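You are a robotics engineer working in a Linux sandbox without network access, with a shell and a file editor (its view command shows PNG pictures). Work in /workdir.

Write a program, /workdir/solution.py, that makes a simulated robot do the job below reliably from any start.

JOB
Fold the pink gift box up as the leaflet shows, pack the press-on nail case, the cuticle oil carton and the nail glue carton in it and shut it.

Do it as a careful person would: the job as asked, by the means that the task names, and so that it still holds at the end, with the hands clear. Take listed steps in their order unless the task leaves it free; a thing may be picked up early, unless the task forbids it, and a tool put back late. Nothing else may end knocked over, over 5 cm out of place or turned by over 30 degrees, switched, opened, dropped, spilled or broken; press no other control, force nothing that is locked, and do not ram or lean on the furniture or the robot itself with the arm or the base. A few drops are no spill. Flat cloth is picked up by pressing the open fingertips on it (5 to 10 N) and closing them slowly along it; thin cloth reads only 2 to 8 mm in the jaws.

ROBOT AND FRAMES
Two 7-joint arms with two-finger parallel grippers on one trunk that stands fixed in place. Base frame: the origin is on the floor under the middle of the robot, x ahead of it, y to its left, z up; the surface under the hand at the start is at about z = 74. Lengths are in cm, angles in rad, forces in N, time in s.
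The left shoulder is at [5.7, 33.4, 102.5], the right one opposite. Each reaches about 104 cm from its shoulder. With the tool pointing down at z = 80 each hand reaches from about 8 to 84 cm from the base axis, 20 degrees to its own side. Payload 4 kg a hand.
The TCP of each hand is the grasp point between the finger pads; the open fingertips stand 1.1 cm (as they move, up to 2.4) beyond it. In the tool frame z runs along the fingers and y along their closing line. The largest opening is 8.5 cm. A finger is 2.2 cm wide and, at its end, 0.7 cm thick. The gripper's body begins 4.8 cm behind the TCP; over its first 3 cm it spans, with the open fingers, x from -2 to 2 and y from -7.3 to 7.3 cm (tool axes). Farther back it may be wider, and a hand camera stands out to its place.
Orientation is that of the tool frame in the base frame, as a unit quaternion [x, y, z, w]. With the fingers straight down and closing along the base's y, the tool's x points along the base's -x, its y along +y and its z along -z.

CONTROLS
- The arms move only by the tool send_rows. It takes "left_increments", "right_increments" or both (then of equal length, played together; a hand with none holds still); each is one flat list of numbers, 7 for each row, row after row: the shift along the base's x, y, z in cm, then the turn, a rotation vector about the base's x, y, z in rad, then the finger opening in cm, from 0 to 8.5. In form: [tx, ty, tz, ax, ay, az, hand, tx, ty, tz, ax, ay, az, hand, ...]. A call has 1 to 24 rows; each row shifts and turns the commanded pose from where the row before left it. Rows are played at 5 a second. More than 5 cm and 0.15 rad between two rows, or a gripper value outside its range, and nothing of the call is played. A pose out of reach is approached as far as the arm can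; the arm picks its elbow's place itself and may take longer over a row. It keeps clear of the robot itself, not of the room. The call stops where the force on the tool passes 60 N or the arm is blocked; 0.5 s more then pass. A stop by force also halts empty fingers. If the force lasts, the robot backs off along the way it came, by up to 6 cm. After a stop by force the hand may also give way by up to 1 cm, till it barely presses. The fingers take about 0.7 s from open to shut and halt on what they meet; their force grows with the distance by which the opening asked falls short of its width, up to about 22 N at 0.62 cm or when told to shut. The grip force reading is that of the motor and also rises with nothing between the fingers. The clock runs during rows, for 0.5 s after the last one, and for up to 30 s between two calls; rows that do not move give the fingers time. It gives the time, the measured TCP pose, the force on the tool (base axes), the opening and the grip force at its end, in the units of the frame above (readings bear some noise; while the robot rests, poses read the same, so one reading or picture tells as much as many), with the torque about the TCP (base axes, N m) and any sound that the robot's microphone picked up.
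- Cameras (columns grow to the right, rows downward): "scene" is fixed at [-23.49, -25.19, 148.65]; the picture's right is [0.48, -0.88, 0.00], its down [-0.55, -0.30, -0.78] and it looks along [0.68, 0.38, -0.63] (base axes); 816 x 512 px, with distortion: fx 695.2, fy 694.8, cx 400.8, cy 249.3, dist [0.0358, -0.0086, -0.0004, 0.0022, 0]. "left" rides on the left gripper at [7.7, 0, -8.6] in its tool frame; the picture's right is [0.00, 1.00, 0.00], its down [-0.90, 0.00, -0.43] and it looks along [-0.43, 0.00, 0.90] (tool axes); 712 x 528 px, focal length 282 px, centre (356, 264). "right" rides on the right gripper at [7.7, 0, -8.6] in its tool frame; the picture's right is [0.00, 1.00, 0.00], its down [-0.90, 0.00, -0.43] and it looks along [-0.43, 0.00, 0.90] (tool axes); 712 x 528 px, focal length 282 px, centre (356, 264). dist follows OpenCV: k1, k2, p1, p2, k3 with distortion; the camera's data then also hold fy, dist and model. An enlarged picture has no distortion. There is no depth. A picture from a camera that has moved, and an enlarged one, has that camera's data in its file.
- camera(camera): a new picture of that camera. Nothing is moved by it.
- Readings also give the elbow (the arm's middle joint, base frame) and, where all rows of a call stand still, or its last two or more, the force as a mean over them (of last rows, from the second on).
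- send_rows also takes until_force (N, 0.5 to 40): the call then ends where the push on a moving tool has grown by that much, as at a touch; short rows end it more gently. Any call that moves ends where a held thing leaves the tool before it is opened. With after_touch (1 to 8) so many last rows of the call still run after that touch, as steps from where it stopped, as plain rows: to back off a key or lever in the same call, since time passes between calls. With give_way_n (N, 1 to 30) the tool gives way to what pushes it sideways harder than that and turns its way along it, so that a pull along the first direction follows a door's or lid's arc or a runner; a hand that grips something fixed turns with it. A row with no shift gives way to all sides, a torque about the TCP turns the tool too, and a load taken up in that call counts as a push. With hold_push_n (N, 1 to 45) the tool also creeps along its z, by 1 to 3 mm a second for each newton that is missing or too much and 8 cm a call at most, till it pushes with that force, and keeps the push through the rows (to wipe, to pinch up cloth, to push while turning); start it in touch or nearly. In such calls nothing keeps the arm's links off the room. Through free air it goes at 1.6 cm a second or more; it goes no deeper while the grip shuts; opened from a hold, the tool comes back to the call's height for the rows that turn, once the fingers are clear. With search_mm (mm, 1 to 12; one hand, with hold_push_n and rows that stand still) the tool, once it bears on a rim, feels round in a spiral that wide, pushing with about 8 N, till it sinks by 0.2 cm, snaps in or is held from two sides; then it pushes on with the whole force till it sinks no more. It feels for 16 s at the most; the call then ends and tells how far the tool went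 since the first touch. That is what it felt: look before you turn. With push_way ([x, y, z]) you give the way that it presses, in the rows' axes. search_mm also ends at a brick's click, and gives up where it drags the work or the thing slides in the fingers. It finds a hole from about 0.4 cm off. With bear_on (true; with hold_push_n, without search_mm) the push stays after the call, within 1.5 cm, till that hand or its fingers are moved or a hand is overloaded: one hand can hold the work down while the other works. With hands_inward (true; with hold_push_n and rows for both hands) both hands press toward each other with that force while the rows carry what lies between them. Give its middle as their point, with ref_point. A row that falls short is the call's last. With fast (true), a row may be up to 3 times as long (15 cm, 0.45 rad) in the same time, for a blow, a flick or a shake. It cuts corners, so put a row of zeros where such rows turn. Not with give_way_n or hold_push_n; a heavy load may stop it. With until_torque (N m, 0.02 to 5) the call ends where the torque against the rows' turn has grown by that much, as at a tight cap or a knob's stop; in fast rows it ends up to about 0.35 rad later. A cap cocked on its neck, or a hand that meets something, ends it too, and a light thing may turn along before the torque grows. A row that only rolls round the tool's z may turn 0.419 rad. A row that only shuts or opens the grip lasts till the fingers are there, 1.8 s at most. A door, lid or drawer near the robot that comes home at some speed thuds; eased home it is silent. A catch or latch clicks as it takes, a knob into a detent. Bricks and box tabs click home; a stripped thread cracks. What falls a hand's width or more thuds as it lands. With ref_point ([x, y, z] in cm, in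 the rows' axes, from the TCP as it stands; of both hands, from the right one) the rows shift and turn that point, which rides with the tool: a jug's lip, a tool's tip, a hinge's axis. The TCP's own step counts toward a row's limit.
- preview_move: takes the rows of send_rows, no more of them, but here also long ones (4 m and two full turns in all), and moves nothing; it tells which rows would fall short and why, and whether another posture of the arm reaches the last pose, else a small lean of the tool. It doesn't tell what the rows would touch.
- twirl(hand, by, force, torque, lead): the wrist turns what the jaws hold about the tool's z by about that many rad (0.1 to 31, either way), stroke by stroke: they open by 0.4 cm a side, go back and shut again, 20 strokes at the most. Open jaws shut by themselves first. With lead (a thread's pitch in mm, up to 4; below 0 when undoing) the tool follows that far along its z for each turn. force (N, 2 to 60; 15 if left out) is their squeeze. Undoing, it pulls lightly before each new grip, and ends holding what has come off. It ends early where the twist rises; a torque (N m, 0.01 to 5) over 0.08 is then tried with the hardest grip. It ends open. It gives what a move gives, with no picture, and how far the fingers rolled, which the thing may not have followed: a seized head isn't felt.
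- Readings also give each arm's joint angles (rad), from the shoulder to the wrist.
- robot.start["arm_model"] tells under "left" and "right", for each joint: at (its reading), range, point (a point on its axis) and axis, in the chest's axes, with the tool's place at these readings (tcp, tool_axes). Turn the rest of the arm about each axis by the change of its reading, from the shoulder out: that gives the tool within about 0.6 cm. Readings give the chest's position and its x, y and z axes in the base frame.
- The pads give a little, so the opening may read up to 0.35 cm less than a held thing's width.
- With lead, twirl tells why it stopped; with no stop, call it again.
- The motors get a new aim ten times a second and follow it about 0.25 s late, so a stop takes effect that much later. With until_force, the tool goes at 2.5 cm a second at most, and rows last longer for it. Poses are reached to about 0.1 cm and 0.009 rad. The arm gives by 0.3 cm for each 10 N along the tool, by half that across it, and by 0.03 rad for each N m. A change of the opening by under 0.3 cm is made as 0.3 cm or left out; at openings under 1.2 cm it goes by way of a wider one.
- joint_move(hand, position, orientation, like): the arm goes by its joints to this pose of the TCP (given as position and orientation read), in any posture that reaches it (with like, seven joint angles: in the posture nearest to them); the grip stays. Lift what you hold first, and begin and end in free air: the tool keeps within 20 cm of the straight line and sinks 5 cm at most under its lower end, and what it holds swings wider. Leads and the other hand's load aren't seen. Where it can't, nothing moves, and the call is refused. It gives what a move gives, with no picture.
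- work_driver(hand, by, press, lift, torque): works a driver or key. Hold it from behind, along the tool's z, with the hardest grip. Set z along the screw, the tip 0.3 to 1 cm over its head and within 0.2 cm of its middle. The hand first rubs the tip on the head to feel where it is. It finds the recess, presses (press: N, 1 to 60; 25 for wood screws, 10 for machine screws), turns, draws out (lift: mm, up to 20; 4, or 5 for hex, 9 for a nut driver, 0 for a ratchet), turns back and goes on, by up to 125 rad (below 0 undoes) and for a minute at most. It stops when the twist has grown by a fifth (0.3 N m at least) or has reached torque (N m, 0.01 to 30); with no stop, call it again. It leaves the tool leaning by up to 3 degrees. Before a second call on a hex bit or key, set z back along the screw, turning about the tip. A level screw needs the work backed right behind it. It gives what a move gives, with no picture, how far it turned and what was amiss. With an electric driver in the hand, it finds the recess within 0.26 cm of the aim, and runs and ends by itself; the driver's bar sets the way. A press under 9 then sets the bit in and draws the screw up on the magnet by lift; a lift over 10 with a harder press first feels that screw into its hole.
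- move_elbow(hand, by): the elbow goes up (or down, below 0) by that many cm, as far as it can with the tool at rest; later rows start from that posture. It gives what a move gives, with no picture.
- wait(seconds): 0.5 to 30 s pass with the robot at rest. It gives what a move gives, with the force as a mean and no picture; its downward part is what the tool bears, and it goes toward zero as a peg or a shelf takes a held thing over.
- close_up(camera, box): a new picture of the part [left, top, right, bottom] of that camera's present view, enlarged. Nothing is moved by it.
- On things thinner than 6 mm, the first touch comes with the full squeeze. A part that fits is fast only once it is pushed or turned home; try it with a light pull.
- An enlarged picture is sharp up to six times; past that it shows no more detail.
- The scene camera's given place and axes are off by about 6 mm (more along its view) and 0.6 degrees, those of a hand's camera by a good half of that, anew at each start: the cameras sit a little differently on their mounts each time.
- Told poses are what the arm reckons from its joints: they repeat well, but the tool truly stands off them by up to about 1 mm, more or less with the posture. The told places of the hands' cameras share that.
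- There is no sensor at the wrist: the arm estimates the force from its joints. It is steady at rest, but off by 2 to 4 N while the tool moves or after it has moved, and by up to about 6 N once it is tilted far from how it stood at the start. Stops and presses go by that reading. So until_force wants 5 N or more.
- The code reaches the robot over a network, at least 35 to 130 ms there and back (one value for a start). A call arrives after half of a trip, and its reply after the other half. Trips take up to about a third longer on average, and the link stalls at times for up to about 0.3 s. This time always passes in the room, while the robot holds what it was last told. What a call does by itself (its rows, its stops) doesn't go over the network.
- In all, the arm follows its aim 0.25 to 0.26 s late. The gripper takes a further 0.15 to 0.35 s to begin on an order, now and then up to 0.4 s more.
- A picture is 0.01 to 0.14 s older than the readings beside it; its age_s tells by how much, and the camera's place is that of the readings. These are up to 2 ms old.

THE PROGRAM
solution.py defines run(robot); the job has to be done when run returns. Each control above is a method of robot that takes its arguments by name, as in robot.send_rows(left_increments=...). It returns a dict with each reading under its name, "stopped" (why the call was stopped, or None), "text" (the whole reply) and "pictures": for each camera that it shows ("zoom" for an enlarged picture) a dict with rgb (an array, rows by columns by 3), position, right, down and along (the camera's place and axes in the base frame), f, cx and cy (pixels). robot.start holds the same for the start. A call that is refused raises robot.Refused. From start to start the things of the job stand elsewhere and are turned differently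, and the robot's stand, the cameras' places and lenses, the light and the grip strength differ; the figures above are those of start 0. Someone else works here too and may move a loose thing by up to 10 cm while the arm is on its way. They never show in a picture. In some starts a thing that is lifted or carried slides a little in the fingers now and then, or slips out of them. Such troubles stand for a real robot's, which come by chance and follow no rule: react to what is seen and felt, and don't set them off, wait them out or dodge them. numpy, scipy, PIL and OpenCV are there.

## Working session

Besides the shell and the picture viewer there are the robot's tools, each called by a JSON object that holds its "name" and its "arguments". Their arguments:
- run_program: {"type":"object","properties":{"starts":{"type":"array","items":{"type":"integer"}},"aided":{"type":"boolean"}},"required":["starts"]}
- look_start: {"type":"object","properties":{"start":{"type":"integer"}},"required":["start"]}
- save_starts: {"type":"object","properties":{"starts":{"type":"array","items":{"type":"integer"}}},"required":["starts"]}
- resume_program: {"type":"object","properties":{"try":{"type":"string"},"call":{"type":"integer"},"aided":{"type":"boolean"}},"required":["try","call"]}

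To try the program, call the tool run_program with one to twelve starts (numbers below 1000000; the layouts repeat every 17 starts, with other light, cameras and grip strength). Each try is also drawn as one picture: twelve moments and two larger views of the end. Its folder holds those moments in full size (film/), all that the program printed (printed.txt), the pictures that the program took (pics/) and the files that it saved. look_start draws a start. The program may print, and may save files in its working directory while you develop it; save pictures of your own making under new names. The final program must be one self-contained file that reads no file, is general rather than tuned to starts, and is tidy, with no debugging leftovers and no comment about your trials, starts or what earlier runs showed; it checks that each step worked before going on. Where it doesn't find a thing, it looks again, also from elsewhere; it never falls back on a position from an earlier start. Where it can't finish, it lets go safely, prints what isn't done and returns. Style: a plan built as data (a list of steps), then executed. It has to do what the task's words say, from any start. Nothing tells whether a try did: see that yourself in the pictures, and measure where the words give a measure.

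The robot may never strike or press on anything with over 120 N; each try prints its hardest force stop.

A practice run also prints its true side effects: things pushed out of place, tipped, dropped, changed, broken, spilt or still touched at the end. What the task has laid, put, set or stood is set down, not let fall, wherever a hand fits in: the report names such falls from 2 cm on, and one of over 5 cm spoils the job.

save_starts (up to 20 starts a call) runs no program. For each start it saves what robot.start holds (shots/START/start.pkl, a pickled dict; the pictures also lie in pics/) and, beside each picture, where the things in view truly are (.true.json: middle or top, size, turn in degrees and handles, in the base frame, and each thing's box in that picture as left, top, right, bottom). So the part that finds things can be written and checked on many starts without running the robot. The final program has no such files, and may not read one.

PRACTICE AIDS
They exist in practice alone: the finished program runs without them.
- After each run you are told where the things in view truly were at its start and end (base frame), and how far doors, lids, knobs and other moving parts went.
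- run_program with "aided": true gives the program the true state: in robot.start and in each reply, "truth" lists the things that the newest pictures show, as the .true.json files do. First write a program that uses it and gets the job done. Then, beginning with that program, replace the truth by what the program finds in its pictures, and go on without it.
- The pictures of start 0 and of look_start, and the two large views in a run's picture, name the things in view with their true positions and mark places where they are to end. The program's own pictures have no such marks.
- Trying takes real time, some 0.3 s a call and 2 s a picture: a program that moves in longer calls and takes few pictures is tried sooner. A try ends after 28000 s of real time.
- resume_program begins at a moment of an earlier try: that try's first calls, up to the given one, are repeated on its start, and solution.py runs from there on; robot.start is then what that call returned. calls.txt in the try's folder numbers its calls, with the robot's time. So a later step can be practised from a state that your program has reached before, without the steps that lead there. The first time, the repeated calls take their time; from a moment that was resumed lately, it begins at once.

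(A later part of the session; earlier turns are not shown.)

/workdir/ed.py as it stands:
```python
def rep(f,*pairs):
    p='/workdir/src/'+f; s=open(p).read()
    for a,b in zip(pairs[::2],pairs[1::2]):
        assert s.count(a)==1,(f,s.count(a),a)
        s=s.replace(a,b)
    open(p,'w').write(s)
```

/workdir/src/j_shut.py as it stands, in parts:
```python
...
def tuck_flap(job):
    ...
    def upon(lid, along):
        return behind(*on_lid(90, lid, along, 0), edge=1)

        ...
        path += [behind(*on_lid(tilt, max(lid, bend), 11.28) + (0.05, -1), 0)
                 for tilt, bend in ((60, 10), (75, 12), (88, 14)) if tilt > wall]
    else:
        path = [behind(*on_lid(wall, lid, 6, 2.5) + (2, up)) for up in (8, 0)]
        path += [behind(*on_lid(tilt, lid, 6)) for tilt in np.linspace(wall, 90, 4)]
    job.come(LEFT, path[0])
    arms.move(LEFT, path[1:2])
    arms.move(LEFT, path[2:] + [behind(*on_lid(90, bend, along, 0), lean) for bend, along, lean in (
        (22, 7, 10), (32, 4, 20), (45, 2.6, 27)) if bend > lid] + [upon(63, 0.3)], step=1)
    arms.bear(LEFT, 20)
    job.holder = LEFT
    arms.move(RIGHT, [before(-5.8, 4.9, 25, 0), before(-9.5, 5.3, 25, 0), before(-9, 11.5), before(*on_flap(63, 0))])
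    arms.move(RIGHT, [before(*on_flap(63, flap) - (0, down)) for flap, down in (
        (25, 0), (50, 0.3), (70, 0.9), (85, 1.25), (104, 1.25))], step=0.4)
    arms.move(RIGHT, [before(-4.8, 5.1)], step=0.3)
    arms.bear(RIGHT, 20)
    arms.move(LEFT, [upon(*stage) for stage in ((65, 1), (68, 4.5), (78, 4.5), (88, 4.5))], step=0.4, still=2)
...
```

```bash
cd /workdir; cat src/g_job.py src/h_fold.py; cat mk.sh; cat exp.py; cat debug.py 2>/dev/null; ls
```

```text
# ---------------------------------------------------------------- keeping track of the work

class Job:
    """The robot and what it knows of the box and the room."""

    def __init__(self, robot):
        self.arms = Arms(robot)
        self.cameras = {hand: Camera() for hand in NAMES}
        self.box = Box(Frame(45, 15, -90), {}, "floor")
        self.room = None
        self.holder = RIGHT
        self.lifts = Counter()
        self.views = []

    @contextmanager
    def tolerating(self, doing):
        """Reports what goes wrong instead of passing it on."""
        try:
            yield
        except (Trouble, self.arms.robot.Refused) as trouble:
            print(f"{doing}: {trouble}")

    def view(self, hand):
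        return View(self.cameras[hand], self.arms.picture(hand), self.arms, hand)

    def place_hands(self, poses):
        """Stations both hands, first the one that makes way for the other."""
        leftward = poses[LEFT].point[1] > self.arms.aim[LEFT].point[1]
        for hand in (LEFT, RIGHT) if leftward else (RIGHT, LEFT):
            self.arms.station(hand, poses[hand])

    def lookout(self, hand):
        """The pose from which a hand's camera sees the whole box."""
        corners = np.vstack(self.box.faces(self.box.frame.to_base((0, 0, 100))))
        x, y, _ = (corners.min(axis=0) + corners.max(axis=0)) / 2
        return Frame(min(x, 56), y, -90).pose((13.5 * hand, 0, 22), facing(outward(-hand), 20, outward(hand)))

    def retire(self, hand):
        """Takes a hand up and out to its lookout."""
        arms, lookout = self.arms, self.lookout(hand)
        arms.rise(hand, 10)
        arms.move(hand, [arms.aim[hand]._replace(point=lookout.point, opening=0.0)], step=4.5)
        arms.station(hand, lookout)

    def withdraw(self):
        """Takes both hands to their lookouts, last the one that holds the box down."""
        for hand in -self.holder, self.holder:
            aim, lookout = self.arms.aim[hand], self.lookout(hand)
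            if math.dist(aim.point, lookout.point) > 3 or abs(roll(hand, aim) - roll(hand, lookout)) > 10:
                for _ in range(3):
                    with self.tolerating(f"withdrawing the {NAMES[hand]} hand"):
                        self.arms.let_go(hand)
                        self.retire(hand)
                        break

    def come(self, hand, pose):
        """Brings a hand from its lookout to a pose over the work."""
        self.arms.swing(hand, self.arms.aim[hand]._replace(axes=pose.axes, opening=pose.opening))
        self.arms.move(hand, [pose], step=4.5)

    def views_from(self, poses):
        self.place_hands(poses)
        return [self.view(hand) for hand in NAMES]

    def overlook(self, ahead):
        """Pictures of the whole table from high up."""
        return self.views_from({hand: BASE.pose((ahead, 3 - 17 * hand, 40), facing(180)) for hand in NAMES})

    def survey(self):
        """Finds the box, learns how the cameras sit and maps the table."""
        self.arms.play({hand: [Pose(np.r_[aim.point[:2], TABLE + 40], aim.axes, 0.0)]
                        for hand, aim in self.arms.aim.items()}, step=4.5)
        for ahead in 40, 46, 35:
            views = self.overlook(ahead)
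            self.box = search(self.box, views)
            views += self.views_from({LEFT: BASE.pose((ahead + 10, max(18, self.box.frame.y + 6), 34), facing(0)),
                                      RIGHT: BASE.pose((ahead + 6, -4, 34), facing(0))})
            self.box = fit(search(self.box, views), views)[0]
            views += self.views_from({hand: self.lookout(hand) for hand in NAMES})
            self.box, quality = fit(fit(self.box, views)[0], views, cameras=list(self.cameras.values()))
            if quality > 0.8:
                self.room = Room(views[:4], self.box)
                return
        raise Trouble("the box is not to be seen")

    def recognise(self, guesses, creases):
        """Tells whether the lookouts show the box in one of these shapes, and if so measures it and these creases."""
        self.views = [self.view(hand) for hand in NAMES]
        for place in (lambda box: box, lambda box: search(box, self.views)):
            box = min((refit(place(guess), self.views)[0] for guess in guesses), key=lambda box: mismatch(box, self.views))
            box, quality = refit(scan(box, self.views, creases), self.views, creases)
            if quality > 0.55:
                self.box = box
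                return True
        return False

    def look(self, hoped, creases):
        """Measures the box, which is either as hoped or as before. Where it is not seen, looks for it from high up."""
        before = self.box.folded({name: self.box.angles.get(name, 0) for name in creases})
        guesses = [hoped] if hoped == before else [hoped, before]
        if self.recognise(guesses, creases):
            return
        for ahead in 40, 46:
            views = self.overlook(ahead)
            guesses = [search(guess, views) for guess in guesses]
            self.box = self.box._replace(frame=min(guesses, key=lambda box: mismatch(box, views)).frame)
            self.place_hands({hand: self.lookout(hand) for hand in NAMES})
            if self.recognise(guesses, creases):
                return
        raise Trouble("the box does not look as it should")

    def hold(self, frame, stance, height=CARD, force=30):
        """Presses a hand on the box, then makes sure that the box lies where it was seen."""
        hand, x, y, *axes = stance
        self.holder = hand
        self.come(hand, frame.pose((x, y, height + 7), facing(*axes)))
        self.arms.move(hand, [frame.pose((x, y, height + 5), facing(*axes))])
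        met = self.arms.feel(hand, frame.pose((x, y, height - 1.2), facing(*axes)), step=0.4)
        if not met or frame.tip(self.arms.measured(hand))[2] > height + 1.2:
            raise Trouble("the box is not under the hand")
        self.arms.bear(hand, force)
        self.confirm(-hand)

    def confirm(self, hand):
        """Makes sure with one hand's camera that the box lies where it was last seen."""
        box, quality = refit(self.box, [self.view(hand)])
        if quality < 0.5 or math.dist(box.frame[:2], self.box.frame[:2]) > 0.8:
            raise Trouble("the box has moved")
        self.box = box


# ---------------------------------------------------------------- folding

def upright(frame):
    """The box frame, turned half round if that puts its right on the robot's right."""
    return frame if sin(frame.yaw) < 0 else frame.child(0, 0, 180)


def lift_edge(job, hand, panel, crease, length, edge=1):
    """Presses the side of the fingertips against a flat panel's edge, harder at each try, and wipes it up."""
    arms, axes = job.arms, facing(90 + 90 * edge)
    press = min(1.8, 1.3 + 0.17 * job.lifts[panel])

    def at(out, up):
        return crease.pose((out, 0, up), axes, edge=edge)

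    job.come(hand, at(length + 0.9, 7))
    arms.move(hand, [at(length + 0.9, 3), at(length + 0.9, 1)])
    arms.feel(hand, at(length + 0.9, -1))
    table = crease.tip(arms.measured(hand))[2]
    if table > 0.45:
        raise Trouble("something lies by the panel's edge")
    arms.feel(hand, at(length - 1.5, table + 0.02), step=0.2)
    reach = crease.tip(arms.measured(hand), edge)[0]
    arc = [at(reach * cos(angle) - press * np.interp(angle, (0, 20, 50), (1, 1.15, 0.7)),
              table + reach * sin(angle) - 0.0002 * angle ** 2) for angle in (0, *range(0, 49, 4))]
    job.lifts[panel] += 1
    arms.move(hand, [at(reach - press / 2, table)] + arc)


def fold_up(job, hand, panel, crease, length, top, edge=1):
    """Raises a panel and folds it over so far that it springs back to where it belongs."""
    radius = 0.7 * length

    def at(angle):
        axes = facing(90 + 90 * edge, np.interp(angle, (50, 110), (0, 15 * (edge > 0))), 0)
        return crease.pose((radius * cos(angle) + 0.15 * sin(angle), 0, 0.15 + radius * sin(angle) - 0.15 * cos(angle)),
                           axes, edge=edge)

    def outside(up):
        return crease.pose((length + 0.9, 0, up), facing(90 + 90 * edge), edge=edge)

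    if job.box.angles.get(panel, 0) < 30:
        lift_edge(job, hand, panel, crease, length, edge)
    else:
        job.come(hand, outside(7))
        job.arms.move(hand, [outside(1), at(25), at(55)])
    job.arms.move(hand, [at(90)], step=0.4)
    job.arms.move(hand, [at(angle) for angle in np.linspace(95, top, 2 + int((top - 95) / 12))], still=2)
    job.arms.wait(3)
    job.arms.move(hand, [at(angle) for angle in np.linspace(top, 75, 6)] + [outside(8)])


def fold_side(job, side):
    hand = side if upright(job.box.frame) is job.box.frame else -side
    other_is_up = job.box.angles.get(f"{NAMES[-side]} side", 0) > 45
    job.hold(upright(job.box.frame), holding(-hand) if other_is_up else side_stances(hand)[1])
    fold_up(job, hand, f"{NAMES[side]} side", job.box.frame.child(8.15 * side, 0, outward(side)), 4.27, 172)


def grip_wall(arms, hand, pose):
    """Lowers the open fingers round a side wall and shuts them."""
    if not arms.feel(hand, pose, step=0.5):
        arms.shift(hand, opening=0.0, still=4)
        if arms.width(hand) > 0.08:
            return
    raise Trouble("the side wall is not between the fingers")


def has_room(job, side, stances):
    return math.dist(job.room.best_place(job.box, stances), job.box.frame) < 2.5


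def slide(job, side, stances):
    """Takes the box by a raised side wall and slides it to where the hands have room for these stances."""
    if has_room(job, side, stances):
        return
    arms, route = job.arms, job.room.route(job.box, job.room.best_place(job.box, stances))
    job.holder = RIGHT

    def grip(frame, camera, up=2.0, opening=0.0):
        return frame.pose((8.2 * side, 0, up), facing(camera), opening)

    camera = min((90, -90), key=lambda camera: max(abs(roll(LEFT, grip(frame, camera))) for frame in route))
    arms.move(RIGHT, [BASE.pose((42, min(frame.y for frame in route) - 36, 22), arms.aim[RIGHT].axes)], step=4.5)
    job.come(LEFT, grip(route[0], camera, 7, 4))
    grip_wall(arms, LEFT, grip(route[0], camera, 2.3, 4))
    arms.move(LEFT, [grip(frame, camera) for frame in route[1:]], step=1.5)
    job.box = job.box._replace(frame=Frame(*route[-1]))
    arms.shift(LEFT, opening=3.0, still=3)


def fold_ears(job, hand):
    """Swings both ears of a side wall inward, then sets that wall upright again."""
    arms, axes = job.arms, facing(outward(-hand), 12, outward(hand))
    job.hold(job.box.frame, holding(-hand))

    def at(end, angle, gap=0.0, up=1.6):
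        along, normal = np.array([-sin(angle), end * cos(angle)]), np.array([cos(angle), end * sin(angle)])
        finger = 1.1 * abs(normal[0]) + 1.27 * abs(normal[1]) - min(0.15 * normal[0], 0.57 * normal[0])
        x, y = (8.25, 5.8 * end) + 3.3 * along + (0.15 + finger + gap) * normal
        return job.box.frame.pose((hand * x, y, up), axes)

    def beside(x, up):
        return job.box.frame.pose((hand * x, 0, up), axes, edge=1)

    job.come(hand, at(-1, -40, 1, 7.6))
    for end, name in (-1, "front"), (1, "back"):
        start = min(-40, job.box.angles[f"{NAMES[hand]} {name} ear"] - 8)
        inward = [at(end, angle) for angle in np.linspace(start, 160, 18)]
        arms.move(hand, [at(end, start, 1, 7.6), at(end, start, 1)] + inward, still=2)
        arms.wait(3)
        arms.move(hand, [at(end, angle) for angle in np.linspace(160, 70, 6)] + [at(end, 65, 1), at(end, 65, 1, 7.6)])
    arms.move(hand, [beside(10.5, 8), beside(10.5, 2.8), beside(7.9, 2.8)], step=1.5)
    arms.wait(2)
    arms.move(hand, [beside(10.5, 2.8)])


def on_inner_wall(raised, bent, along):
    """The y and z of a point on the inner wall's outer face, the front wall raised and the inner wall bent from it."""
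    def way(angle):
        return np.array([-cos(angle), sin(angle)])

    return (np.array([-6.15, 0.15]) + 4.31 * way(raised) + 0.69 * way(raised + bent / 4)
            + along * way(raised + bent) + 0.15 * way(raised + bent - 90))


def raise_front_wall(job):
    """Lifts the front strip by its edge, bends it along the wall's top and stands the wall up."""
    job.hold(job.box.frame, FRONT_HOLDER)

    def at(y, z, lean=20):
        return job.box.frame.pose((0.8, y, z), pitched(facing(90), lean), edge=1)

    if job.box.angles.get("front wall", 0) < 12:
        lift_edge(job, RIGHT, "front wall", job.box.frame.child(0.8, -11.15, -90), 4.07)
    else:
        job.come(RIGHT, at(-16.5, 9, 0))
        job.arms.move(RIGHT, [at(-16.5, 1, 0), at(-13.3, 1.5, 0)])
    job.arms.move(RIGHT, [at(-12.5, 3.0, 0), at(-12, 3.25, 0), at(-11.2, 3.5, 0)], step=0.4)
    job.arms.move(RIGHT, [at(*on_inner_wall(raised, 70, 2.6)) for raised in (15, 30, 45, 60, 75, 87)], step=0.6)
    job.arms.wait(2)
    job.arms.move(RIGHT, [at(*on_inner_wall(70, 65, 2.6)), at(*on_inner_wall(45, 50, 2.6)), at(-14, 8)])


def lock_front_wall(job):
    """Rolls the inner wall over the ears, pinches the double wall and presses its tabs into the floor."""
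    arms = job.arms
    job.hold(job.box.frame, FRONT_HOLDER)
    frame, axes = job.box.frame, facing(180, 25, 0)

    def jaws(y, z, opening, lean=0):
        tip = (4.3, y - opening / 2 * cos(lean), z - opening / 2 * sin(lean))
        return frame.pose(tip, pitched(axes, lean), opening)

    def rolling(raised, bent, lean):
        y, z = on_inner_wall(raised, bent, 3.4)
        return jaws(y, z, (y + 6.1) / cos(lean) if bent > 90 else 4.0, lean)

    def helper(y, z, opening):
        return frame.pose((-4.3, y, z), facing(180, 18, 180), opening)

    def presser(z):
        return frame.pose((4.1, -5.6, z), pitched(facing(90, 10, 0), -8))

    if job.box.angles["wall top"] + job.box.angles.get("inner wall", 0) < 80:
        path = [jaws(-14, 5.5, 4.0, 15)] + [rolling(*stage) for stage in (
            (25, 40, 15), (45, 42, 15), (60, 45, 20), (75, 50, 25), (87, 58, 30), (90, 75, 30), (90, 90, 30))]
    else:
        path = [jaws(-1.7 - behind, 6.2, 5.5, 35) for behind in (5, 0)]
    job.come(RIGHT, path[0]._replace(point=path[0].point + (0, 0, 4)))
    arms.move(RIGHT, path[:1], still=2)
    arms.move(RIGHT, path[1:], step=0.6)
    for pose in rolling(90, 105, 24), rolling(90, 120, 14), rolling(90, 135, 6), jaws(-4, 2.5, 2.1), jaws(-4.8, 2.4, 1.3):
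        arms.move(RIGHT, [pose], step=0.6, still=2)
    if arms.width(RIGHT) > 2.5:
        raise Trouble("the inner wall does not go down")
    arms.rise(LEFT, 7)
    arms.move(LEFT, [frame.pose((-8, -2, 10), facing(180, 18, 180), 6), helper(-4.7, 7, 6), helper(-4.7, 0.85, 6)])
    arms.move(LEFT, [helper(-4.6, 0.85, 3.8)])
    for lift in 0, 0.2, 0.4:
        arms.move(LEFT, [helper(-5.1, 0.85, 2.4)], still=2)
        arms.play({LEFT: [helper(-5.8, 0.85 + lift, 0)], RIGHT: [jaws(-5.8, 2.4 + lift, 0)]}, still=5)
        if max(map(arms.width, NAMES)) < 1.15:
            break
        arms.move(RIGHT, [jaws(-4.1, 2.4, 2.1)], still=2)
    arms.move(RIGHT, [jaws(-4.3, 2.4, 3)], still=2)
    arms.move(RIGHT, [jaws(-4.3, 7, 3)])
    arms.move(RIGHT, [presser(7), presser(5.8)])
    arms.feel(RIGHT, presser(3.6))
    arms.shift(LEFT, opening=1.25, still=2)
    arms.bear(RIGHT, 35)
    arms.shift(LEFT, opening=0.0, still=3)
    arms.wait(2)
    job.holder = RIGHT
    arms.move(LEFT, [helper(-4.7, 0.85, 6)], still=3)


def tabs_are_home(job):
    return job.arms.clicks >= 2


def crease_back_wall(job):
    """Holds the lid flat and tips the tray up over the back wall's crease."""
    job.hold(job.box.frame, holding(RIGHT, 18, 1))

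    def at(tilt, into=0.3, up=0.0):
        tip = np.array([-0.8, 6.15, 0.15 + up]) + pitched(np.array([0, into - 12.45, 3.0]), -tilt)
        return job.box.frame.pose(tip, pitched(facing(90), 10 - tilt / 4.5), edge=1)

    start = job.box.angles.get("back wall", 0) * (job.box.base == "back wall")
    job.come(LEFT, at(start, -1, 6))
    job.arms.move(LEFT, [at(start, -1), at(start)])
    job.arms.move(LEFT, [at(tilt) for tilt in np.linspace(start + 5, 92, 18)], step=1.2)
    job.arms.wait(3)
    job.arms.move(LEFT, [at(tilt) for tilt in np.linspace(92, 50, 8)] + [at(45, -2), at(45, -2, 3)], step=1.5)


def fold_wing(job, hand):
    job.hold(job.box.frame, holding(-hand, 17.3, 2.5))
    fold_up(job, hand, f"{NAMES[hand]} wing", job.box.frame.child(7.7 * hand, 17.3, outward(hand)), 3.5, 166)


def fold_flap(job):
    job.hold(job.box.frame, FLAP_HOLDER)
    fold_up(job, LEFT, "flap", job.box.frame.child(-0.3, 21.72, 90), 3.48, 104, edge=-1)


def set_tray_down(job):
    """Takes the tipped tray by its side wall and lays it flat, which raises the back wall and the lid."""
    arms, tipped = job.arms, job.box.angles["back wall"]

    def at(tilt, opening, back=0.0):
        axes = pitched(facing(90), 26 - tilt)
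        tip = np.array([0, 6.15, 0.15]) + pitched(np.array([8.15, -5.6, 1.9]), -tilt) - back * axes[:, 2]
        return job.box.frame.pose(tip, axes, opening)

    job.come(RIGHT, at(tipped, 4, 7))
    grip_wall(arms, RIGHT, at(tipped, 4, 0.3))
    arms.move(RIGHT, [at(tilt, 0) for tilt in np.linspace(tipped, 0, 8)])
    arms.shift(RIGHT, opening=3.0, still=3)


# sh mk.sh [STOP-prefix] ['run:call run:call'] [extra]
cd /workdir
{ cat src/*.py; echo; [ -n "$3" ] && cat $3; echo "FROM=None; FROMS=[(a.split(':')[0],int(a.split(':')[1])) for a in '$2'.split()]"; echo "STOP='$1'"; cat debug.py; } > solution.py
python -c "import solution"
def pr(tag=''):
    s=JOB.arms.robot; s.note(s.r.camera(camera='scene')); F=JOB.box.frame; A=JOB.arms; T=s.T
    b=T['pink gift box']
    print(tag,' '.join(f"{_SH[k]}{T['pink gift box '+_TN.get(k,k)]['now']:.0f}" for k in ('back wall','lid','flap','left wing','right wing') if 'pink gift box '+_TN.get(k,k) in T),np.round(F.from_base(b['centre'])[:2],1),round(b['yaw']-F.yaw),*(f"{NAMES[h][0]}{np.round(F.tip(A.measured(h))[1:],1)} F{np.round(spin(-F.yaw)@A.force(h))[1:]}" for h in NAMES))
_play=Arms.play
def play(self,paths,step=3.0,*a,**o):
    r=_play(self,paths,step,*a,**o)
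    if self.robot.step.startswith(('tuck','press')) and (step<=1 and 'until_force' not in o): pr()
    return r
Arms.play=play
ATTEMPTS=1


# ======== development only
import pickle, sys, time, traceback
sys.path.insert(0, '/workdir')
from clear import gap as _gap
np.set_printoptions(precision=2, suppress=True, linewidth=170)
_SH={'left side':'Ls','right side':'Rs','left front ear':'Lfe','right front ear':'Rfe','left back ear':'Lbe','right back ear':'Rbe','front wall':'fw','wall top':'wt','inner wall':'iw','back wall':'bw','lid':'lid','flap':'flap','left wing':'Lw','right wing':'Rw'}
_TN={'flap':'lid flap','left wing':'left lid wing','right wing':'right lid wing'}
class Spy:
    def __init__(s, r):
        s.r=r; s.start=r.start; s.Refused=r.Refused; s.n=0; s.T={}; s.log=[]; s.views=[]; s.gap=(9,0); s.prev={}; s.fmax=(0,0); s.last=r.start; s.states={}; s.step=''; s.heard=''; s.first=None
        s.note(r.start)
    def note(s,r):
        s.T.update({t['name']:t for t in r.get('truth',[])})
    def __getattr__(s,name):
        f=getattr(s.r,name)
        def call(**k):
            try: r=f(**k)
            except s.Refused as e:
                s.log.append(f'{s.n} REFUSED {name} {e}'); print('  refused',name,str(e)[:150]); raise
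            s.n+=1; s.note(r)
            if 'left_position' in r:
                s.last=r; P={h:(np.array(r[h+'_position']),Rotation.from_quat(r[h+'_orientation']).as_matrix(),max(0,r[h+'_grip_width'])) for h in ('left','right')}
                g=_gap(P['left'],P['right']) if np.linalg.norm(P['left'][0]-P['right'][0])<25 else 9
                s.gap=min(s.gap,(round(g,1),s.n))
                F=JOB.box.frame if JOB else BASE; txt=''
                for h in P:
                    if h+'_increments' in k or k.get('hand')==h or name=='wait':
                        fo=spin(-F.yaw)@r[h+'_wrist_force']; s.fmax=max(s.fmax,(round(np.linalg.norm(fo)),s.n))
                        txt+=f" {h[0]}{F.tip(Pose(*P[h]))} F{np.round(fo,0)} w{r[h+'_grip_width']}/{r[h+'_grip_force']} q{np.round(r[h+'_joint angles'],1).tolist()}"
                extra=[l for l in r['text'].split('\n') if 'heard' in l or 'short' in l or 'reach' in l]
                st=sys._getframe(1); names=[]
                while st: names.append(st.f_code.co_name); st=st.f_back
                s.log.append(f"{s.n} {'<'.join(n for n in names[:5] if n not in ('play','move','carry_out','<lambda>'))} {txt} gap{g:.1f} {r['stopped'] or ''} {extra or ''}")
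                if extra and 'heard' in extra[0]: s.heard=getattr(s,'heard','')+f' {s.n}:'+extra[0][7:]
            return r
        return call
JOB=None
_view=Job.view
def view(job,hand):
    v=_view(job,hand); s=job.arms.robot
    s.views.append(dict(n=s.n,step=s.step,hand=hand,reading={k:x for k,x in job.arms.reading.items() if k not in('pictures','truth')},aim={h:tuple(a) for h,a in job.arms.aim.items()},truth=dict(s.T),box=(tuple(job.box.frame),dict(job.box.angles),job.box.base),err=job.cameras[hand].error.copy(),by=sys._getframe(1).f_code.co_name))
    return v
Job.view=view
def report(job,tag):
    s=job.arms.robot; out=''
    for k,v in _SH.items():
        t=s.T.get('pink gift box '+_TN.get(k,k)); e=job.box.angles.get(k,0)
        now=(round(t['now']) if t else None,round(e))
        p=s.prev.get(k,(0 if t else None,0))
        if abs(now[1]-p[1])>1 or t and abs(now[0]-(p[0] or 0))>1: s.prev[k]=now; out+=f' {v}={now[0]}/{now[1]}' if t else f' {v}~{now[1]}'
    b=s.T.get('pink gift box'); F=job.box.frame
    if b:
        c=np.array(b['centre']) if job.box.base=='floor' else None
        out+=f" err{F.from_base(c)[:2] if c is not None else ''}{wrap(b['yaw']-F.yaw):.0f}"
    if tag.startswith('pack'):
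        for th in THINGS:
            if th.name in tag and th.name in s.T: t=s.T[th.name]; out+=f" item{F.from_base(t['centre'])}{wrap(t['yaw']-F.yaw+90*(th.width<4),180):.0f}"
    s.log.append(f"#{s.n} {tag[:22]}:{out} @{F.x:.0f},{F.y:.0f},{F.yaw:.0f} g{s.gap} F{s.fmax}{getattr(s,'heard','')}".replace('np.float64',''))
    if s.gap[0]<0.6 or s.fmax[0]>45 or RESUME: print(s.log[-1])
    s.gap=(9,0); s.fmax=(0,0); s.heard=''
    s.states[s.n]=dict(box=(tuple(job.box.frame),dict(job.box.angles),job.box.base),err={h:c.error for h,c in job.cameras.items()},room=job.room and job.room.__dict__,aim={h:tuple(a) for h,a in job.arms.aim.items()},extra={k:v for k,v in job.__dict__.items() if k in ('things',)},next=tag,clicks=job.arms.clicks,first=s.__dict__.get('first'))
_carry=carry_out
def carry_out(job,step):
    global JOB
    JOB=job; s=job.arms.robot; s.step=step.name
    if RESUME and SKIP[0]:
        if step.name==RESUME['next']: SKIP[0]=False
        return
    if STOP and step.name.startswith(STOP): raise SystemExit
    s.log.append('== '+step.name)
    try: _carry(job,step)
    finally: report(job,step.name)
_survey=Job.survey
def survey(job):
    global JOB
    JOB=job
    if RESUME and SKIP[0]:
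        R=RESUME; job.box=Box(Frame(*R['box'][0]),R['box'][1],R['box'][2]); job.room=Room.__new__(Room); job.room.__dict__=R['room']
        for h in NAMES: job.cameras[h].error=R['err'][h]; job.arms.aim[h]=Pose(*R['aim'][h])
        job.arms.clicks=R.get('clicks',2); job.arms.robot.n=FROM[1]; job.arms.robot.first=R['first']; job.views=[job.view(h) for h in NAMES]
        return
    _survey(job); report(job,'survey')
Job.survey=survey
RESUME=None; SKIP=[True]
def _when(f): return float([l for l in open(f'/workdir/runs/{f[0]}/calls.txt') if l.split()[0]==str(f[1])][0].split()[1])
_STATES={f:pickle.load(open(f'/workdir/runs/{f[0]}/dbg.pkl','rb'))['states'][f[1]] for f in FROMS}
_run=run
def run(robot):
    global FROM,RESUME
    if FROMS: FROM=min(FROMS,key=lambda f:abs(_when(f)-robot.start['t'])); RESUME=_STATES[FROM]
    s=Spy(robot); t=time.time()
    try: _run(s)
    except SystemExit: pass
    except Exception: print(''.join(traceback.format_exc().splitlines(True)[-5:]))
    finally:
        open('log.txt','w').write('\n'.join(s.log)); pickle.dump(dict(views=s.views,states=s.states),open('dbg.pkl','wb'))
        print(f"calls {s.n} t {s.last['t']:.0f} real {time.time()-t:.0f}")
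def probe(tag='',names=('front wall','wall top','inner wall','left side','right side','left front ear','right front ear'),zoom=None):
    s=JOB.arms.robot; r=s.r.camera(camera='scene'); s.note(r); r2=s.r.camera(camera='left'); s.note(r2); A=JOB.arms; F=JOB.box.frame
    print(tag,' '.join(f"{_SH[k]}{s.T['pink gift box '+_TN.get(k,k)]['now']:.0f}" for k in names if 'pink gift box '+_TN.get(k,k) in s.T),f"R{F.tip(A.measured(RIGHT,A.width(RIGHT)))} w{A.width(RIGHT)} F{np.round(spin(-F.yaw)@A.force(RIGHT))}")
__pycache__
aided_tray.py
boxm.py
clear.py
data
debug.py
dev.py
dry.py
drypatch.py
ed.py
exp.py
geo.py
last.sh
lay.py
lg.sh
mk.sh
mv.py
off.py
pics
proto.py
q.py
rect.py
rp.sh
runs
sheet.py
shots
solution.py
src
st.py
start0
t1.py
t2.py
t3.py
t4.py
t5.py
t6.py
t7.py
t8.py
t9.py
topview.py
vw.py
```

```bash
cd /workdir; ls runs | tail -22; for r in 074_start71425 074_start91831 074_start30621 074_start40890 074_start51023 074_start81626; do echo $r; grep '^#' runs/$r/log.txt | cut -c1-150 | tail -4; done; cat mv.py lg.sh rp.sh st.py
```

```text
067_start3072
067_start4093
067_start5115
067_start6136
068_start5115
069_start5115
070_start1030
071_start1030
072_start1700
072_start1718
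073_start5115
074_start10219
074_start20454
074_start30621
074_start40890
074_start51023
074_start61326
074_start71425
074_start81626
074_start91831
075_start10219
076_start10219
074_start71425
#459 packing the press-on n: @44,16,-83 g((4.0), 449) F(5, 442)
#479 packing the cuticle oi: @44,16,-83 g((5.2), 472) F(6, 471)
#499 packing the nail glue : @44,16,-83 g(9, 0) F(6, 491)
#585 shutting the lid: bw~86 lid~94 @46,17,-79 g((1.7), 569) F(33, 515)
074_start91831
#345 packing the press-on n: @47,15,-81 g((3.3), 335) F(2, 340)
#365 packing the cuticle oi: @47,15,-81 g((5.3), 358) F(3, 352)
#385 packing the nail glue : @47,15,-81 g((8.9), 381) F(3, 371)
#452 shutting the lid: bw~86 lid~91 flap~88 @49,16,-76 g((1.9), 403) F(31, 401)
074_start30621
#349 packing the press-on n: @44,16,-84 g((3.8), 339) F(3, 345)
#369 packing the cuticle oi: @45,16,-84 g((5.3), 362) F(3, 367)
#389 packing the nail glue : @45,16,-84 g(9, 0) F(2, 387)
#423 shutting the lid: bw~87 lid~91 flap~88 @44,16,-85 g((2.0), 408) F(28, 405)
074_start40890
#337 packing the press-on n: @45,13,-85 g((3.8), 327) F(3, 333)
#357 packing the cuticle oi: @45,13,-85 g((5.4), 350) F(3, 345)
#377 packing the nail glue : @45,13,-85 g(9, 0) F(2, 375)
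#411 shutting the lid: bw~84 lid~145 flap~88 @45,13,-85 g((2.0), 395) F(27, 393)
074_start51023
#350 packing the press-on n: @44,9,-84 g((1.7), 343) F(4, 336)
#370 packing the cuticle oi: @44,10,-84 g((5.4), 363) F(5, 356)
#390 packing the nail glue : @44,9,-85 g(9, 0) F(4, 384)
#424 shutting the lid: bw~86 lid~93 flap~88 @44,9,-85 g((2.2), 408) F(29, 406)
074_start81626
#337 packing the press-on n: @44,9,-83 g((4.2), 327) F(4, 320)
#357 packing the cuticle oi: @44,9,-83 g((5.6), 350) F(2, 352)
#377 packing the nail glue : @44,8,-84 g(9, 0) F(2, 373)
#411 shutting the lid: bw~86 lid~93 flap~51 @44,9,-84 g((1.9), 395) F(25, 393)
import sys,pickle,glob,math
for d in sorted(glob.glob('runs/'+sys.argv[1]+'*')):
    try: D=pickle.load(open(d+'/dbg.pkl','rb'))
    except Exception: continue
    last={}
    for v in D['views']:
        for k in ('press-on nail case','cuticle oil carton','nail glue carton','order board','gift box leaflet','pink gift box'):
            t=v['truth'].get(k)
            if not t: continue
            if k in last and math.dist(t['centre'],last[k])>1.5 and not (k in v['step'] or k=='pink gift box' and v['step'].startswith(('making','creas','setting'))): print(d,v['n'],v['step'],k,last[k],t['centre'])
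            last[k]=t['centre']
# sh lg.sh RUN 'step prefix' : compact log of one step
awk -v p="== $2" 'index($0,"==")==1{on=(index($0,p)==1)} on' /workdir/runs/$1*/log.txt | sed 's/ q\[[^]]*\]//g; s/  */ /g; s/<carry_out//; s/; the commanded.*//' | cut -c1-150
# sh rp.sh RUN : step reports
for d in /workdir/runs/$1*; do echo "-- ${d##*/}"; grep '^#' $d/log.txt | grep -E "${2:-.}" | cut -c1-${3:-150}; done
import sys,pickle,glob
SH={'left side':'Ls','right side':'Rs','left front ear':'Lfe','right front ear':'Rfe','front wall':'fw','wall top':'wt','inner wall':'iw','back wall':'bw','lid':'lid','lid flap':'flap','left lid wing':'Lw','right lid wing':'Rw'}
for d in sorted(glob.glob('runs/'+sys.argv[1]+'*')):
    D=pickle.load(open(d+'/dbg.pkl','rb')); print('--',d)
    for v in D['views']:
        if v['step'].startswith(sys.argv[2]) and v['by']=='<listcomp>' or v['step'].startswith(sys.argv[2]) and v['by']=='recognise':
            if v['hand']==1: print(v['n'],' '.join(f"{s}{v['truth']['pink gift box '+k]['now']:.0f}" for k,s in SH.items() if 'pink gift box '+k in v['truth'] and (len(sys.argv)<4 or s in sys.argv[3].split())))
```

```bash
cd /workdir; sh mk.sh '' '074_start71425:499 074_start91831:385 074_start81626:377' exp.py
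```

```text
(no output)
```

{"name": "resume_program", "arguments": {"try": "074_start71425", "call": 499, "aided": true}}

```text
start 71425: the program ran to its end; ended at 1148 s after 40 calls; force stops 0; side effects: none; picture: runs/077_start71425/film.png
truly, at the start (base frame, cm): pink gift box middle [52.8, 23.2, 74.1], turned -105.0 degrees; press-on nail case middle [45.3, -18.6, 75.6], turned 117.0 degrees; pink gift box inside top [53.0, 23.1, 74.3], turned -105.0 degrees; cuticle oil carton middle [41.7, -11.4, 75.8], turned 27.0 degrees; nail glue carton middle [38.7, -5.3, 75.6], turned 27.0 degrees; order board middle [42.1, -12.1, 74.4], turned 27.0 degrees; pink gift box front wall middle [44.8, 25.3, 74.1], turned to -0.0 degrees (shut 90.0, open 0.0); pink gift box wall top middle [42.4, 26.0, 74.1], turned to -0.0 degrees (shut 90.0, open 0.0); pink gift box left front ear middle [47.3, 35.3, 74.1], turned to -0.0 degrees (shut 90.0, open 0.0); pink gift box inner wall middle [40.0, 26.6, 74.1], turned to -0.0 degrees (shut 90.0, open 0.0); pink gift box left side middle [55.5, 33.1, 74.1], turned to 0.0 degrees (shut 90.0, open 0.0); pink gift box right back ear middle [58.1, 11.1, 74.1], turned to 0.0 degrees (shut 90.0, open 0.0); pink gift box right front ear middle [41.9, 15.4, 74.1], turned to -0.0 degrees (shut 90.0, open 0.0); pink gift box right side middle [50.1, 13.2, 74.1], turned to 0.0 degrees (shut 90.0, open 0.0); pink gift box right lid wing middle [66.2, 9.9, 74.1], turned to 0.0 degrees (shut 90.0, open 0.0); pink gift box left back ear middle [63.5, 30.9, 74.1], turned to 0.0 degrees (shut 90.0, open 0.0)
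truly, at the end (base frame, cm): pink gift box middle [44.8, 16.2, 74.1], turned -83.0 degrees; press-on nail case middle [44.3, 20.4, 75.1], turned 96.0 degrees; pink gift box inside top [45.0, 16.2, 74.3], turned -83.0 degrees; cuticle oil carton middle [44.9, 15.9, 75.3], turned 4.0 degrees; nail glue carton middle [45.4, 11.4, 75.1], turned 6.0 degrees; pink gift box lid flap middle [50.2, 16.8, 90.0], turned to -0.3 degrees (shut 90.0, open 0.0); pink gift box left lid wing middle [49.6, 24.4, 82.8], turned to 92.2 degrees (shut 90.0, open 0.0); pink gift box right lid wing middle [51.5, 9.3, 82.8], turned to 92.3 degrees (shut 90.0, open 0.0); pink gift box lid middle [52.1, 17.0, 83.0], turned to 54.3 degrees (shut 90.0, open 0.0); pink gift box right side middle [45.8, 8.1, 76.3], turned to 89.8 degrees (shut 90.0, open 0.0); pink gift box left side middle [43.8, 24.3, 76.3], turned to 89.5 degrees (shut 90.0, open 0.0); pink gift box left back ear middle [50.1, 22.6, 76.3], turned to 86.3 degrees (shut 90.0, open 0.0); pink gift box right back ear middle [51.4, 11.2, 76.3], turned to 86.6 degrees (shut 90.0, open 0.0); pink gift box wall top middle [39.0, 15.5, 78.4], turned to 91.7 degrees (shut 90.0, open 0.0); pink gift box inner wall middle [39.4, 15.5, 76.3], turned to 87.4 degrees (shut 90.0, open 0.0); pink gift box front wall middle [38.7, 15.4, 76.3], turned to 89.3 degrees (shut 90.0, open 0.0)
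truly, parts that move: pink gift box front wall turns from 90 (shut) to 0 (open) degrees: -0 at the start, -0.2 to 90.8 on the way, 89.3 at the end; pink gift box wall top turns from 90 (shut) to 0 (open) degrees: -0 at the start, -0.8 to 98.8 on the way, 91.7 at the end; pink gift box left front ear turns from 90 (shut) to 0 (open) degrees: -0 at the start, -71.8 to 147.6 on the way, 90 at the end; pink gift box inner wall turns from 90 (shut) to 0 (open) degrees: -0 at the start, -0.7 to 110.1 on the way, 87.4 at the end; pink gift box left side turns from 90 (shut) to 0 (open) degrees: 0 at the start, 0 to 158.7 on the way, 89.5 at the end; pink gift box right back ear turns from 90 (shut) to 0 (open) degrees: 0 at the start, -28.2 to 147.2 on the way, 86.6 at the end; pink gift box right front ear turns from 90 (shut) to 0 (open) degrees: -0 at the start, -28.3 to 146.5 on the way, 90 at the end; pink gift box right side turns from 90 (shut) to 0 (open) degrees: 0 at the start, 0 to 146.8 on the way, 89.8 at the end
 bw91 lid62 flap59 Lw93 Rw93 [0.  0.2] 1 l[4.9 5.4] F[0. 9.] r[-6.3  4.3] F[-1. 24.]
 bw86 lid85 flap50 Lw93 Rw93 [0.  0.2] 1 l[5.1 5.1] F[ 1. 19.] r[-6.   5.8] F[-0.  4.]
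 bw87 lid89 flap26 Lw93 Rw93 [0.  0.2] 1 l[5.1 5.1] F[ 0. 19.] r[-5.9  5.2] F[2. 9.]
 bw87 lid90 flap14 Lw93 Rw93 [-0.1  0.2] 1 l[0.6 5.3] F[-1. 11.] r[-5.9  4.9] F[-2. 21.]
 bw85 lid75 flap-1 Lw92 Rw92 [-0.1  0.3] 1 l[1.1 6.9] F[0. 2.] r[-9.3  9.9] F[2. 0.]
tucking the flap in: not done yet
#528 tucking the flap in: Ls=90/89 Rs=90/84 Lfe=90/83 Rfe=90/84 Lbe=86/87 Rbe=87/87 fw=89/89 wt=92/94 iw=87/87 bw=51/52 lid=54/53 Lw=92/93 Rw=92/94 err[-0.04  0.17]0 @45,16,-83 g((3.0), 518) F(26, 506)
Giving up: tucking the flap in did not work.
Not done: tucking the flap in, pressing the lid home
calls 534 t 1148 real 48
```

{"name": "resume_program", "arguments": {"try": "074_start91831", "call": 385, "aided": true}}

```text
start 91831: the program ran to its end; ended at 987 s after 54 calls; force stops 0; side effects: none; picture: runs/078_start91831/film.png
truly, at the start (base frame, cm): pink gift box middle [43.3, 17.3, 74.1], turned -96.0 degrees; press-on nail case middle [44.7, -20.9, 75.6], turned 171.0 degrees; pink gift box inside top [43.4, 17.3, 74.3], turned -96.0 degrees; cuticle oil carton middle [36.8, -19.6, 75.8], turned 81.0 degrees; nail glue carton middle [30.1, -18.6, 75.6], turned 81.0 degrees; pink gift box back wall middle [51.5, 16.4, 74.1], turned to -0.0 degrees (shut 90.0, open 0.0); pink gift box right back ear middle [50.4, 6.2, 74.1], turned to 0.0 degrees (shut 90.0, open 0.0); pink gift box lid middle [59.3, 15.6, 74.1], turned to -0.0 degrees (shut 90.0, open 0.0); pink gift box right lid wing middle [58.6, 6.3, 74.1], turned to 0.0 degrees (shut 90.0, open 0.0); pink gift box right side middle [42.2, 7.0, 74.1], turned to 0.0 degrees (shut 90.0, open 0.0); pink gift box lid flap middle [66.6, 14.8, 74.1], turned to 0.0 degrees (shut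 90.0, open 0.0); pink gift box left back ear middle [52.6, 26.7, 74.1], turned to 0.0 degrees (shut 90.0, open 0.0); pink gift box left lid wing middle [60.5, 24.8, 74.1], turned to 0.0 degrees (shut 90.0, open 0.0); order board middle [37.6, -19.7, 74.4], turned 81.0 degrees; pink gift box left side middle [44.4, 27.6, 74.1], turned to 0.0 degrees (shut 90.0, open 0.0); pink gift box front wall middle [35.0, 18.2, 74.1], turned to -0.0 degrees (shut 90.0, open 0.0)
truly, at the end (base frame, cm): pink gift box middle [47.2, 15.4, 74.1], turned -81.0 degrees; pink gift box inside top [47.3, 15.5, 74.3], turned -81.0 degrees; pink gift box left lid wing middle [46.5, 23.1, 76.5], turned to 92.7 degrees (shut 90.0, open 0.0); pink gift box right lid wing middle [48.9, 8.0, 76.5], turned to 93.0 degrees (shut 90.0, open 0.0); pink gift box right side middle [48.4, 7.4, 76.3], turned to 90.5 degrees (shut 90.0, open 0.0); pink gift box left side middle [45.9, 23.5, 76.3], turned to 90.5 degrees (shut 90.0, open 0.0); pink gift box wall top middle [41.4, 14.5, 78.5], turned to 90.6 degrees (shut 90.0, open 0.0); pink gift box lid middle [47.9, 15.5, 78.1], turned to 96.0 degrees (shut 90.0, open 0.0); pink gift box inner wall middle [41.8, 14.6, 76.3], turned to 88.5 degrees (shut 90.0, open 0.0); pink gift box front wall middle [41.1, 14.5, 76.3], turned to 89.3 degrees (shut 90.0, open 0.0); pink gift box lid flap middle [42.2, 14.7, 76.1], turned to 83.5 degrees (shut 90.0, open 0.0); pink gift box back wall middle [53.4, 16.4, 76.3], turned to 87.3 degrees (shut 90.0, open 0.0); order board middle [37.6, -19.7, 74.4], turned 81.0 degrees; gift box leaflet middle [69.6, 53.5, 87.3], turned -89.0 degrees
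truly, parts that move: pink gift box back wall turns from 90 (shut) to 0 (open) degrees: -0 at the start, -0.3 to 90.6 on the way, 87.3 at the end; pink gift box right back ear turns from 90 (shut) to 0 (open) degrees: 0 at the start, -71 to 147.8 on the way, 89.4 at the end; pink gift box lid turns from 90 (shut) to 0 (open) degrees: -0 at the start, -0.2 to 96.2 on the way, 96 at the end; pink gift box right lid wing turns from 90 (shut) to 0 (open) degrees: 0 at the start, 0 to 162.2 on the way, 93 at the end; pink gift box right side turns from 90 (shut) to 0 (open) degrees: 0 at the start, 0 to 158.4 on the way, 90.5 at the end; pink gift box lid flap turns from 90 (shut) to 0 (open) degrees: 0 at the start, 0 to 102.3 on the way, 83.5 at the end; pink gift box left back ear turns from 90 (shut) to 0 (open) degrees: 0 at the start, -73.7 to 149.4 on the way, 89.4 at the end; pink gift box left lid wing turns from 90 (shut) to 0 (open) degrees: 0 at the start, 0 to 161.4 on the way, 92.7 at the end
 bw91 lid62 flap57 Lw93 Rw94 [0.1 0.2] 0 l[4.9 5.4] F[5. 6.] r[-6.3  4.3] F[-4. 24.]
 bw85 lid77 flap87 Lw93 Rw94 [0.1 0.2] 0 l[5.3 5.2] F[ 6. 20.] r[-6.   5.7] F[-3.  4.]
 bw85 lid77 flap88 Lw93 Rw93 [0.1 0.2] 0 l[5.3 5.2] F[ 6. 19.] r[-6.2  5. ] F[-2.  6.]
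 bw90 lid93 flap87 Lw93 Rw93 [-0.   0.2] 0 l[0.6 4.9] F[2. 4.] r[-6.   4.5] F[-6. 20.]
 bw87 lid96 flap83 Lw93 Rw93 [-0.   0.2] 0 l[1.1 7. ] F[ 2. -0.] r[-9.1  9.7] F[1. 1.]
#414 tucking the flap in: Ls=90/90 Rs=90/90 Lfe=90/85 Rfe=90/85 Lbe=89/87 Rbe=89/88 fw=89/88 wt=91/91 iw=88/87 bw=87/89 lid=96/90 flap=83/88 Lw=93/93 Rw=93/94 err[0.06 0.14]0 @47,15,-81 g((3.0), 404) F(27, 392)
 bw87 lid96 flap83 Lw93 Rw93 [0.1 0.1] 0 l[ 7.6 22. ] F[-1.  0.] r[-2.5  4.2] F[1. 1.]
 bw87 lid96 flap84 Lw93 Rw93 [0.1 0.2] 0 l[ 7.6 22. ] F[-0.  1.] r[-2.6  6.6] F[ 0. -0.]
#432 pressing the lid home: err[0.17 0.12]-0 @47,16,-81 g((6.3), 416) F(22, 418)
The box is folded, packed and shut.
calls 432 t 987 real 54
```

{"name": "resume_program", "arguments": {"try": "074_start81626", "call": 377, "aided": true}}

```text
start 81626: the program ran to its end; ended at 937 s after 54 calls; force stops 0; side effects: none; picture: runs/079_start81626/film.png
truly, at the start (base frame, cm): pink gift box middle [43.8, 7.9, 74.1], turned -103.0 degrees; press-on nail case middle [36.0, -16.7, 75.6], turned -17.0 degrees; pink gift box inside top [43.9, 7.9, 74.3], turned -103.0 degrees; cuticle oil carton middle [43.7, -19.1, 75.8], turned -107.0 degrees; nail glue carton middle [50.2, -21.0, 75.6], turned -107.0 degrees; pink gift box left back ear middle [54.1, 16.2, 74.1], turned to 0.0 degrees (shut 90.0, open 0.0); pink gift box back wall middle [51.9, 6.1, 74.1], turned to -0.0 degrees (shut 90.0, open 0.0); pink gift box left side middle [46.0, 18.0, 74.1], turned to 0.0 degrees (shut 90.0, open 0.0); pink gift box left lid wing middle [61.8, 13.4, 74.1], turned to 0.0 degrees (shut 90.0, open 0.0); pink gift box lid middle [59.5, 4.4, 74.1], turned to -0.0 degrees (shut 90.0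, open 0.0); pink gift box left front ear middle [37.7, 19.9, 74.1], turned to -0.0 degrees (shut 90.0, open 0.0); pink gift box right back ear middle [49.6, -3.9, 74.1], turned to 0.0 degrees (shut 90.0, open 0.0); pink gift box lid flap middle [66.7, 2.8, 74.1], turned to 0.0 degrees (shut 90.0, open 0.0); pink gift box front wall middle [35.6, 9.8, 74.1], turned to -0.0 degrees (shut 90.0, open 0.0); pink gift box right lid wing middle [57.7, -4.7, 74.1], turned to 0.0 degrees (shut 90.0, open 0.0); order board middle [42.9, -18.8, 74.4], turned -107.0 degrees
truly, at the end (base frame, cm): pink gift box middle [44.2, 8.8, 74.1], turned -84.0 degrees; pink gift box inside top [44.4, 8.8, 74.3], turned -84.0 degrees; pink gift box left lid wing middle [43.9, 16.4, 76.5], turned to 91.9 degrees (shut 90.0, open 0.0); pink gift box left side middle [43.3, 16.9, 76.3], turned to 90.3 degrees (shut 90.0, open 0.0); pink gift box right lid wing middle [45.6, 1.2, 76.5], turned to 90.0 degrees (shut 90.0, open 0.0); pink gift box right side middle [45.1, 0.7, 76.3], turned to 89.8 degrees (shut 90.0, open 0.0); pink gift box lid middle [44.9, 8.9, 78.1], turned to 96.0 degrees (shut 90.0, open 0.0); pink gift box wall top middle [38.4, 8.1, 78.5], turned to 90.6 degrees (shut 90.0, open 0.0); pink gift box inner wall middle [38.8, 8.2, 76.3], turned to 89.2 degrees (shut 90.0, open 0.0); pink gift box back wall middle [50.5, 9.5, 76.3], turned to 87.3 degrees (shut 90.0, open 0.0); pink gift box front wall middle [38.1, 8.1, 76.3], turned to 89.3 degrees (shut 90.0, open 0.0); pink gift box lid flap middle [39.2, 8.2, 76.1], turned to 82.5 degrees (shut 90.0, open 0.0); order board middle [42.9, -18.8, 74.4], turned -107.0 degrees; gift box leaflet middle [65.6, 49.6, 87.3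], turned -91.0 degrees
truly, parts that move: pink gift box left back ear turns from 90 (shut) to 0 (open) degrees: 0 at the start, -75.1 to 147.6 on the way, 89.4 at the end; pink gift box back wall turns from 90 (shut) to 0 (open) degrees: -0 at the start, -0.2 to 90.6 on the way, 87.3 at the end; pink gift box left side turns from 90 (shut) to 0 (open) degrees: 0 at the start, 0 to 159.7 on the way, 90.3 at the end; pink gift box left lid wing turns from 90 (shut) to 0 (open) degrees: 0 at the start, 0 to 163.6 on the way, 91.9 at the end; pink gift box lid turns from 90 (shut) to 0 (open) degrees: -0 at the start, -0.2 to 96.2 on the way, 96 at the end; pink gift box left front ear turns from 90 (shut) to 0 (open) degrees: -0 at the start, -75.2 to 146.3 on the way, 89.5 at the end; pink gift box right back ear turns from 90 (shut) to 0 (open) degrees: 0 at the start, -72.5 to 147.9 on the way, 89.4 at the end; pink gift box lid flap turns from 90 (shut) to 0 (open) degrees: 0 at the start, 0 to 101.5 on the way, 82.5 at the end
 bw91 lid62 flap57 Lw94 Rw92 [-0.2  0. ] 0 l[4.9 5.4] F[3. 5.] r[-6.3  4.4] F[-3. 24.]
 bw85 lid76 flap89 Lw94 Rw92 [-0.2  0. ] 0 l[5.3 5.1] F[ 3. 19.] r[-6.   5.9] F[-3.  0.]
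 bw85 lid80 flap92 Lw93 Rw92 [-0.2  0. ] 0 l[5.2 5.1] F[ 2. 19.] r[-6.1  5. ] F[-1.  2.]
 bw87 lid92 flap87 Lw92 Rw90 [-0.2  0.1] 0 l[0.5 5.3] F[1. 6.] r[-6.   4.6] F[-5. 20.]
 bw87 lid96 flap82 Lw92 Rw90 [-0.2  0.2] 0 l[1.2 7. ] F[ 1. -1.] r[-9.1  9.7] F[ 0. -0.]
#406 tucking the flap in: Ls=90/91 Rs=90/91 Lfe~84 Rfe=90/87 Lbe=89/85 Rbe=89/87 fw=89/89 wt=91/93 iw=89/87 bw=87/86 lid=96/93 flap=82/88 Lw=92/94 Rw=90/94 err[-0.09  0.04]-1 @44,9,-83 g((2.7), 396) F(26, 384)
 bw87 lid96 flap82 Lw92 Rw90 [-0.1  0. ] -1 l[ 6.9 22. ] F[-0.  0.] r[-2.5  4.3] F[1. 2.]
 bw87 lid96 flap82 Lw92 Rw90 [-0.2  0.1] -1 l[ 6.9 22. ] F[-0. -0.] r[-2.6  6.9] F[1. 1.]
#424 pressing the lid home: err[-0.09  0.05]-1 @44,9,-83 g((6.0), 411) F(21, 410)
The box is folded, packed and shut.
calls 424 t 937 real 58
```

```bash
cd /workdir; cat data/j_shut_old.py | sed -n 15,60p; python - <<'E'
from ed import rep
rep('j_shut.py','[upon(63, 0.3)]','[upon(63, -0.5)]')
E
sh mk.sh '' '074_start71425:499 074_start91831:385 074_start10219:391' exp.py
```

```text
def shut_lid(job):
    """One hand swings the lid over from behind while the other steers the flap in and presses the lid home."""
    arms = job.arms
    job.hold(job.box.frame, TRAY_HOLDER, height=4.3, force=25)
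    frame = job.box.frame

    def behind(y, z, lean=0):
        return frame.pose((-1, y, z), about((0, 1, 0), -10) @ pitched(facing(90), -lean), edge=-1)

    def before(y, z, lean=12, aside=10, x=1):
        return frame.pose((x, y, z), about((0, 1, 0), aside) @ pitched(facing(90), lean), edge=1)

    start = on_lid(job.box.angles["back wall"] - 5, 0, 11.28)
    job.come(LEFT, behind(*start + (1, 8)))
    arms.move(LEFT, [behind(*start + (1, -1))])
    arms.move(LEFT, [behind(*on_lid(wall, lid, 11.28) + (0.05, -1)) for wall, lid in ((60, 10), (75, 12), (88, 14))]
              + [behind(*on_lid(90, lid, along), lean) for lid, along, lean in ((22, 7, 10), (30, 3.5, 20), (40, 1.8, 27))],
              step=1)
    arms.move(LEFT, [behind(*on_lid(90, lid, 1.7, 0), 27) for lid in (50, 58)], step=0.5)
    arms.bear(LEFT, 18)
    arms.move(RIGHT, [before(-5.8, 4.9, 25, 0), before(-9, 5.3, 25, 0), before(*on_flap(63, 50) + (-1, -0.45))])
    arms.move(RIGHT, [before(*on_flap(*stage) - (0, 1.25)) for stage in ((63, 65), (63, 85), (63, 104), (69, 104))],
              step=0.3)
    arms.move(LEFT, [behind(*on_lid(90, 85, 1.7, -1.35), 6)])
    arms.move(RIGHT, [before(-7, 4), before(-7.5, 7.3, x=3), before(-3.0, 7.3, 0, 12, 5)])
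    arms.move(RIGHT, [before(-3.0, 4, 0, 12, 5)], step=0.6)
    arms.bear(RIGHT, 20)
    arms.move(LEFT, [behind(5, 5.1, 5), behind(7, 10, 10)], step=1.5)
    job.retire(LEFT)
    arms.move(RIGHT, [before(-3.0, 7, 0, 12, 5)], step=0.5)


def is_shut(job):
    """Looks at the box from the side to see whether the lid lies level with the walls."""
    job.arms.move(RIGHT, [job.box.frame.pose((19, 0, 11), facing(180, 38, 0))])
    views = [job.view(RIGHT)]
    job.retire(RIGHT)
    gaps = np.arange(0, 30, 2)
    costs = [mismatch(job.box.folded({"back wall": 88, "lid": 92 - gap}), views) for gap in gaps]
    return gaps[np.argmin(costs)] < 6
```

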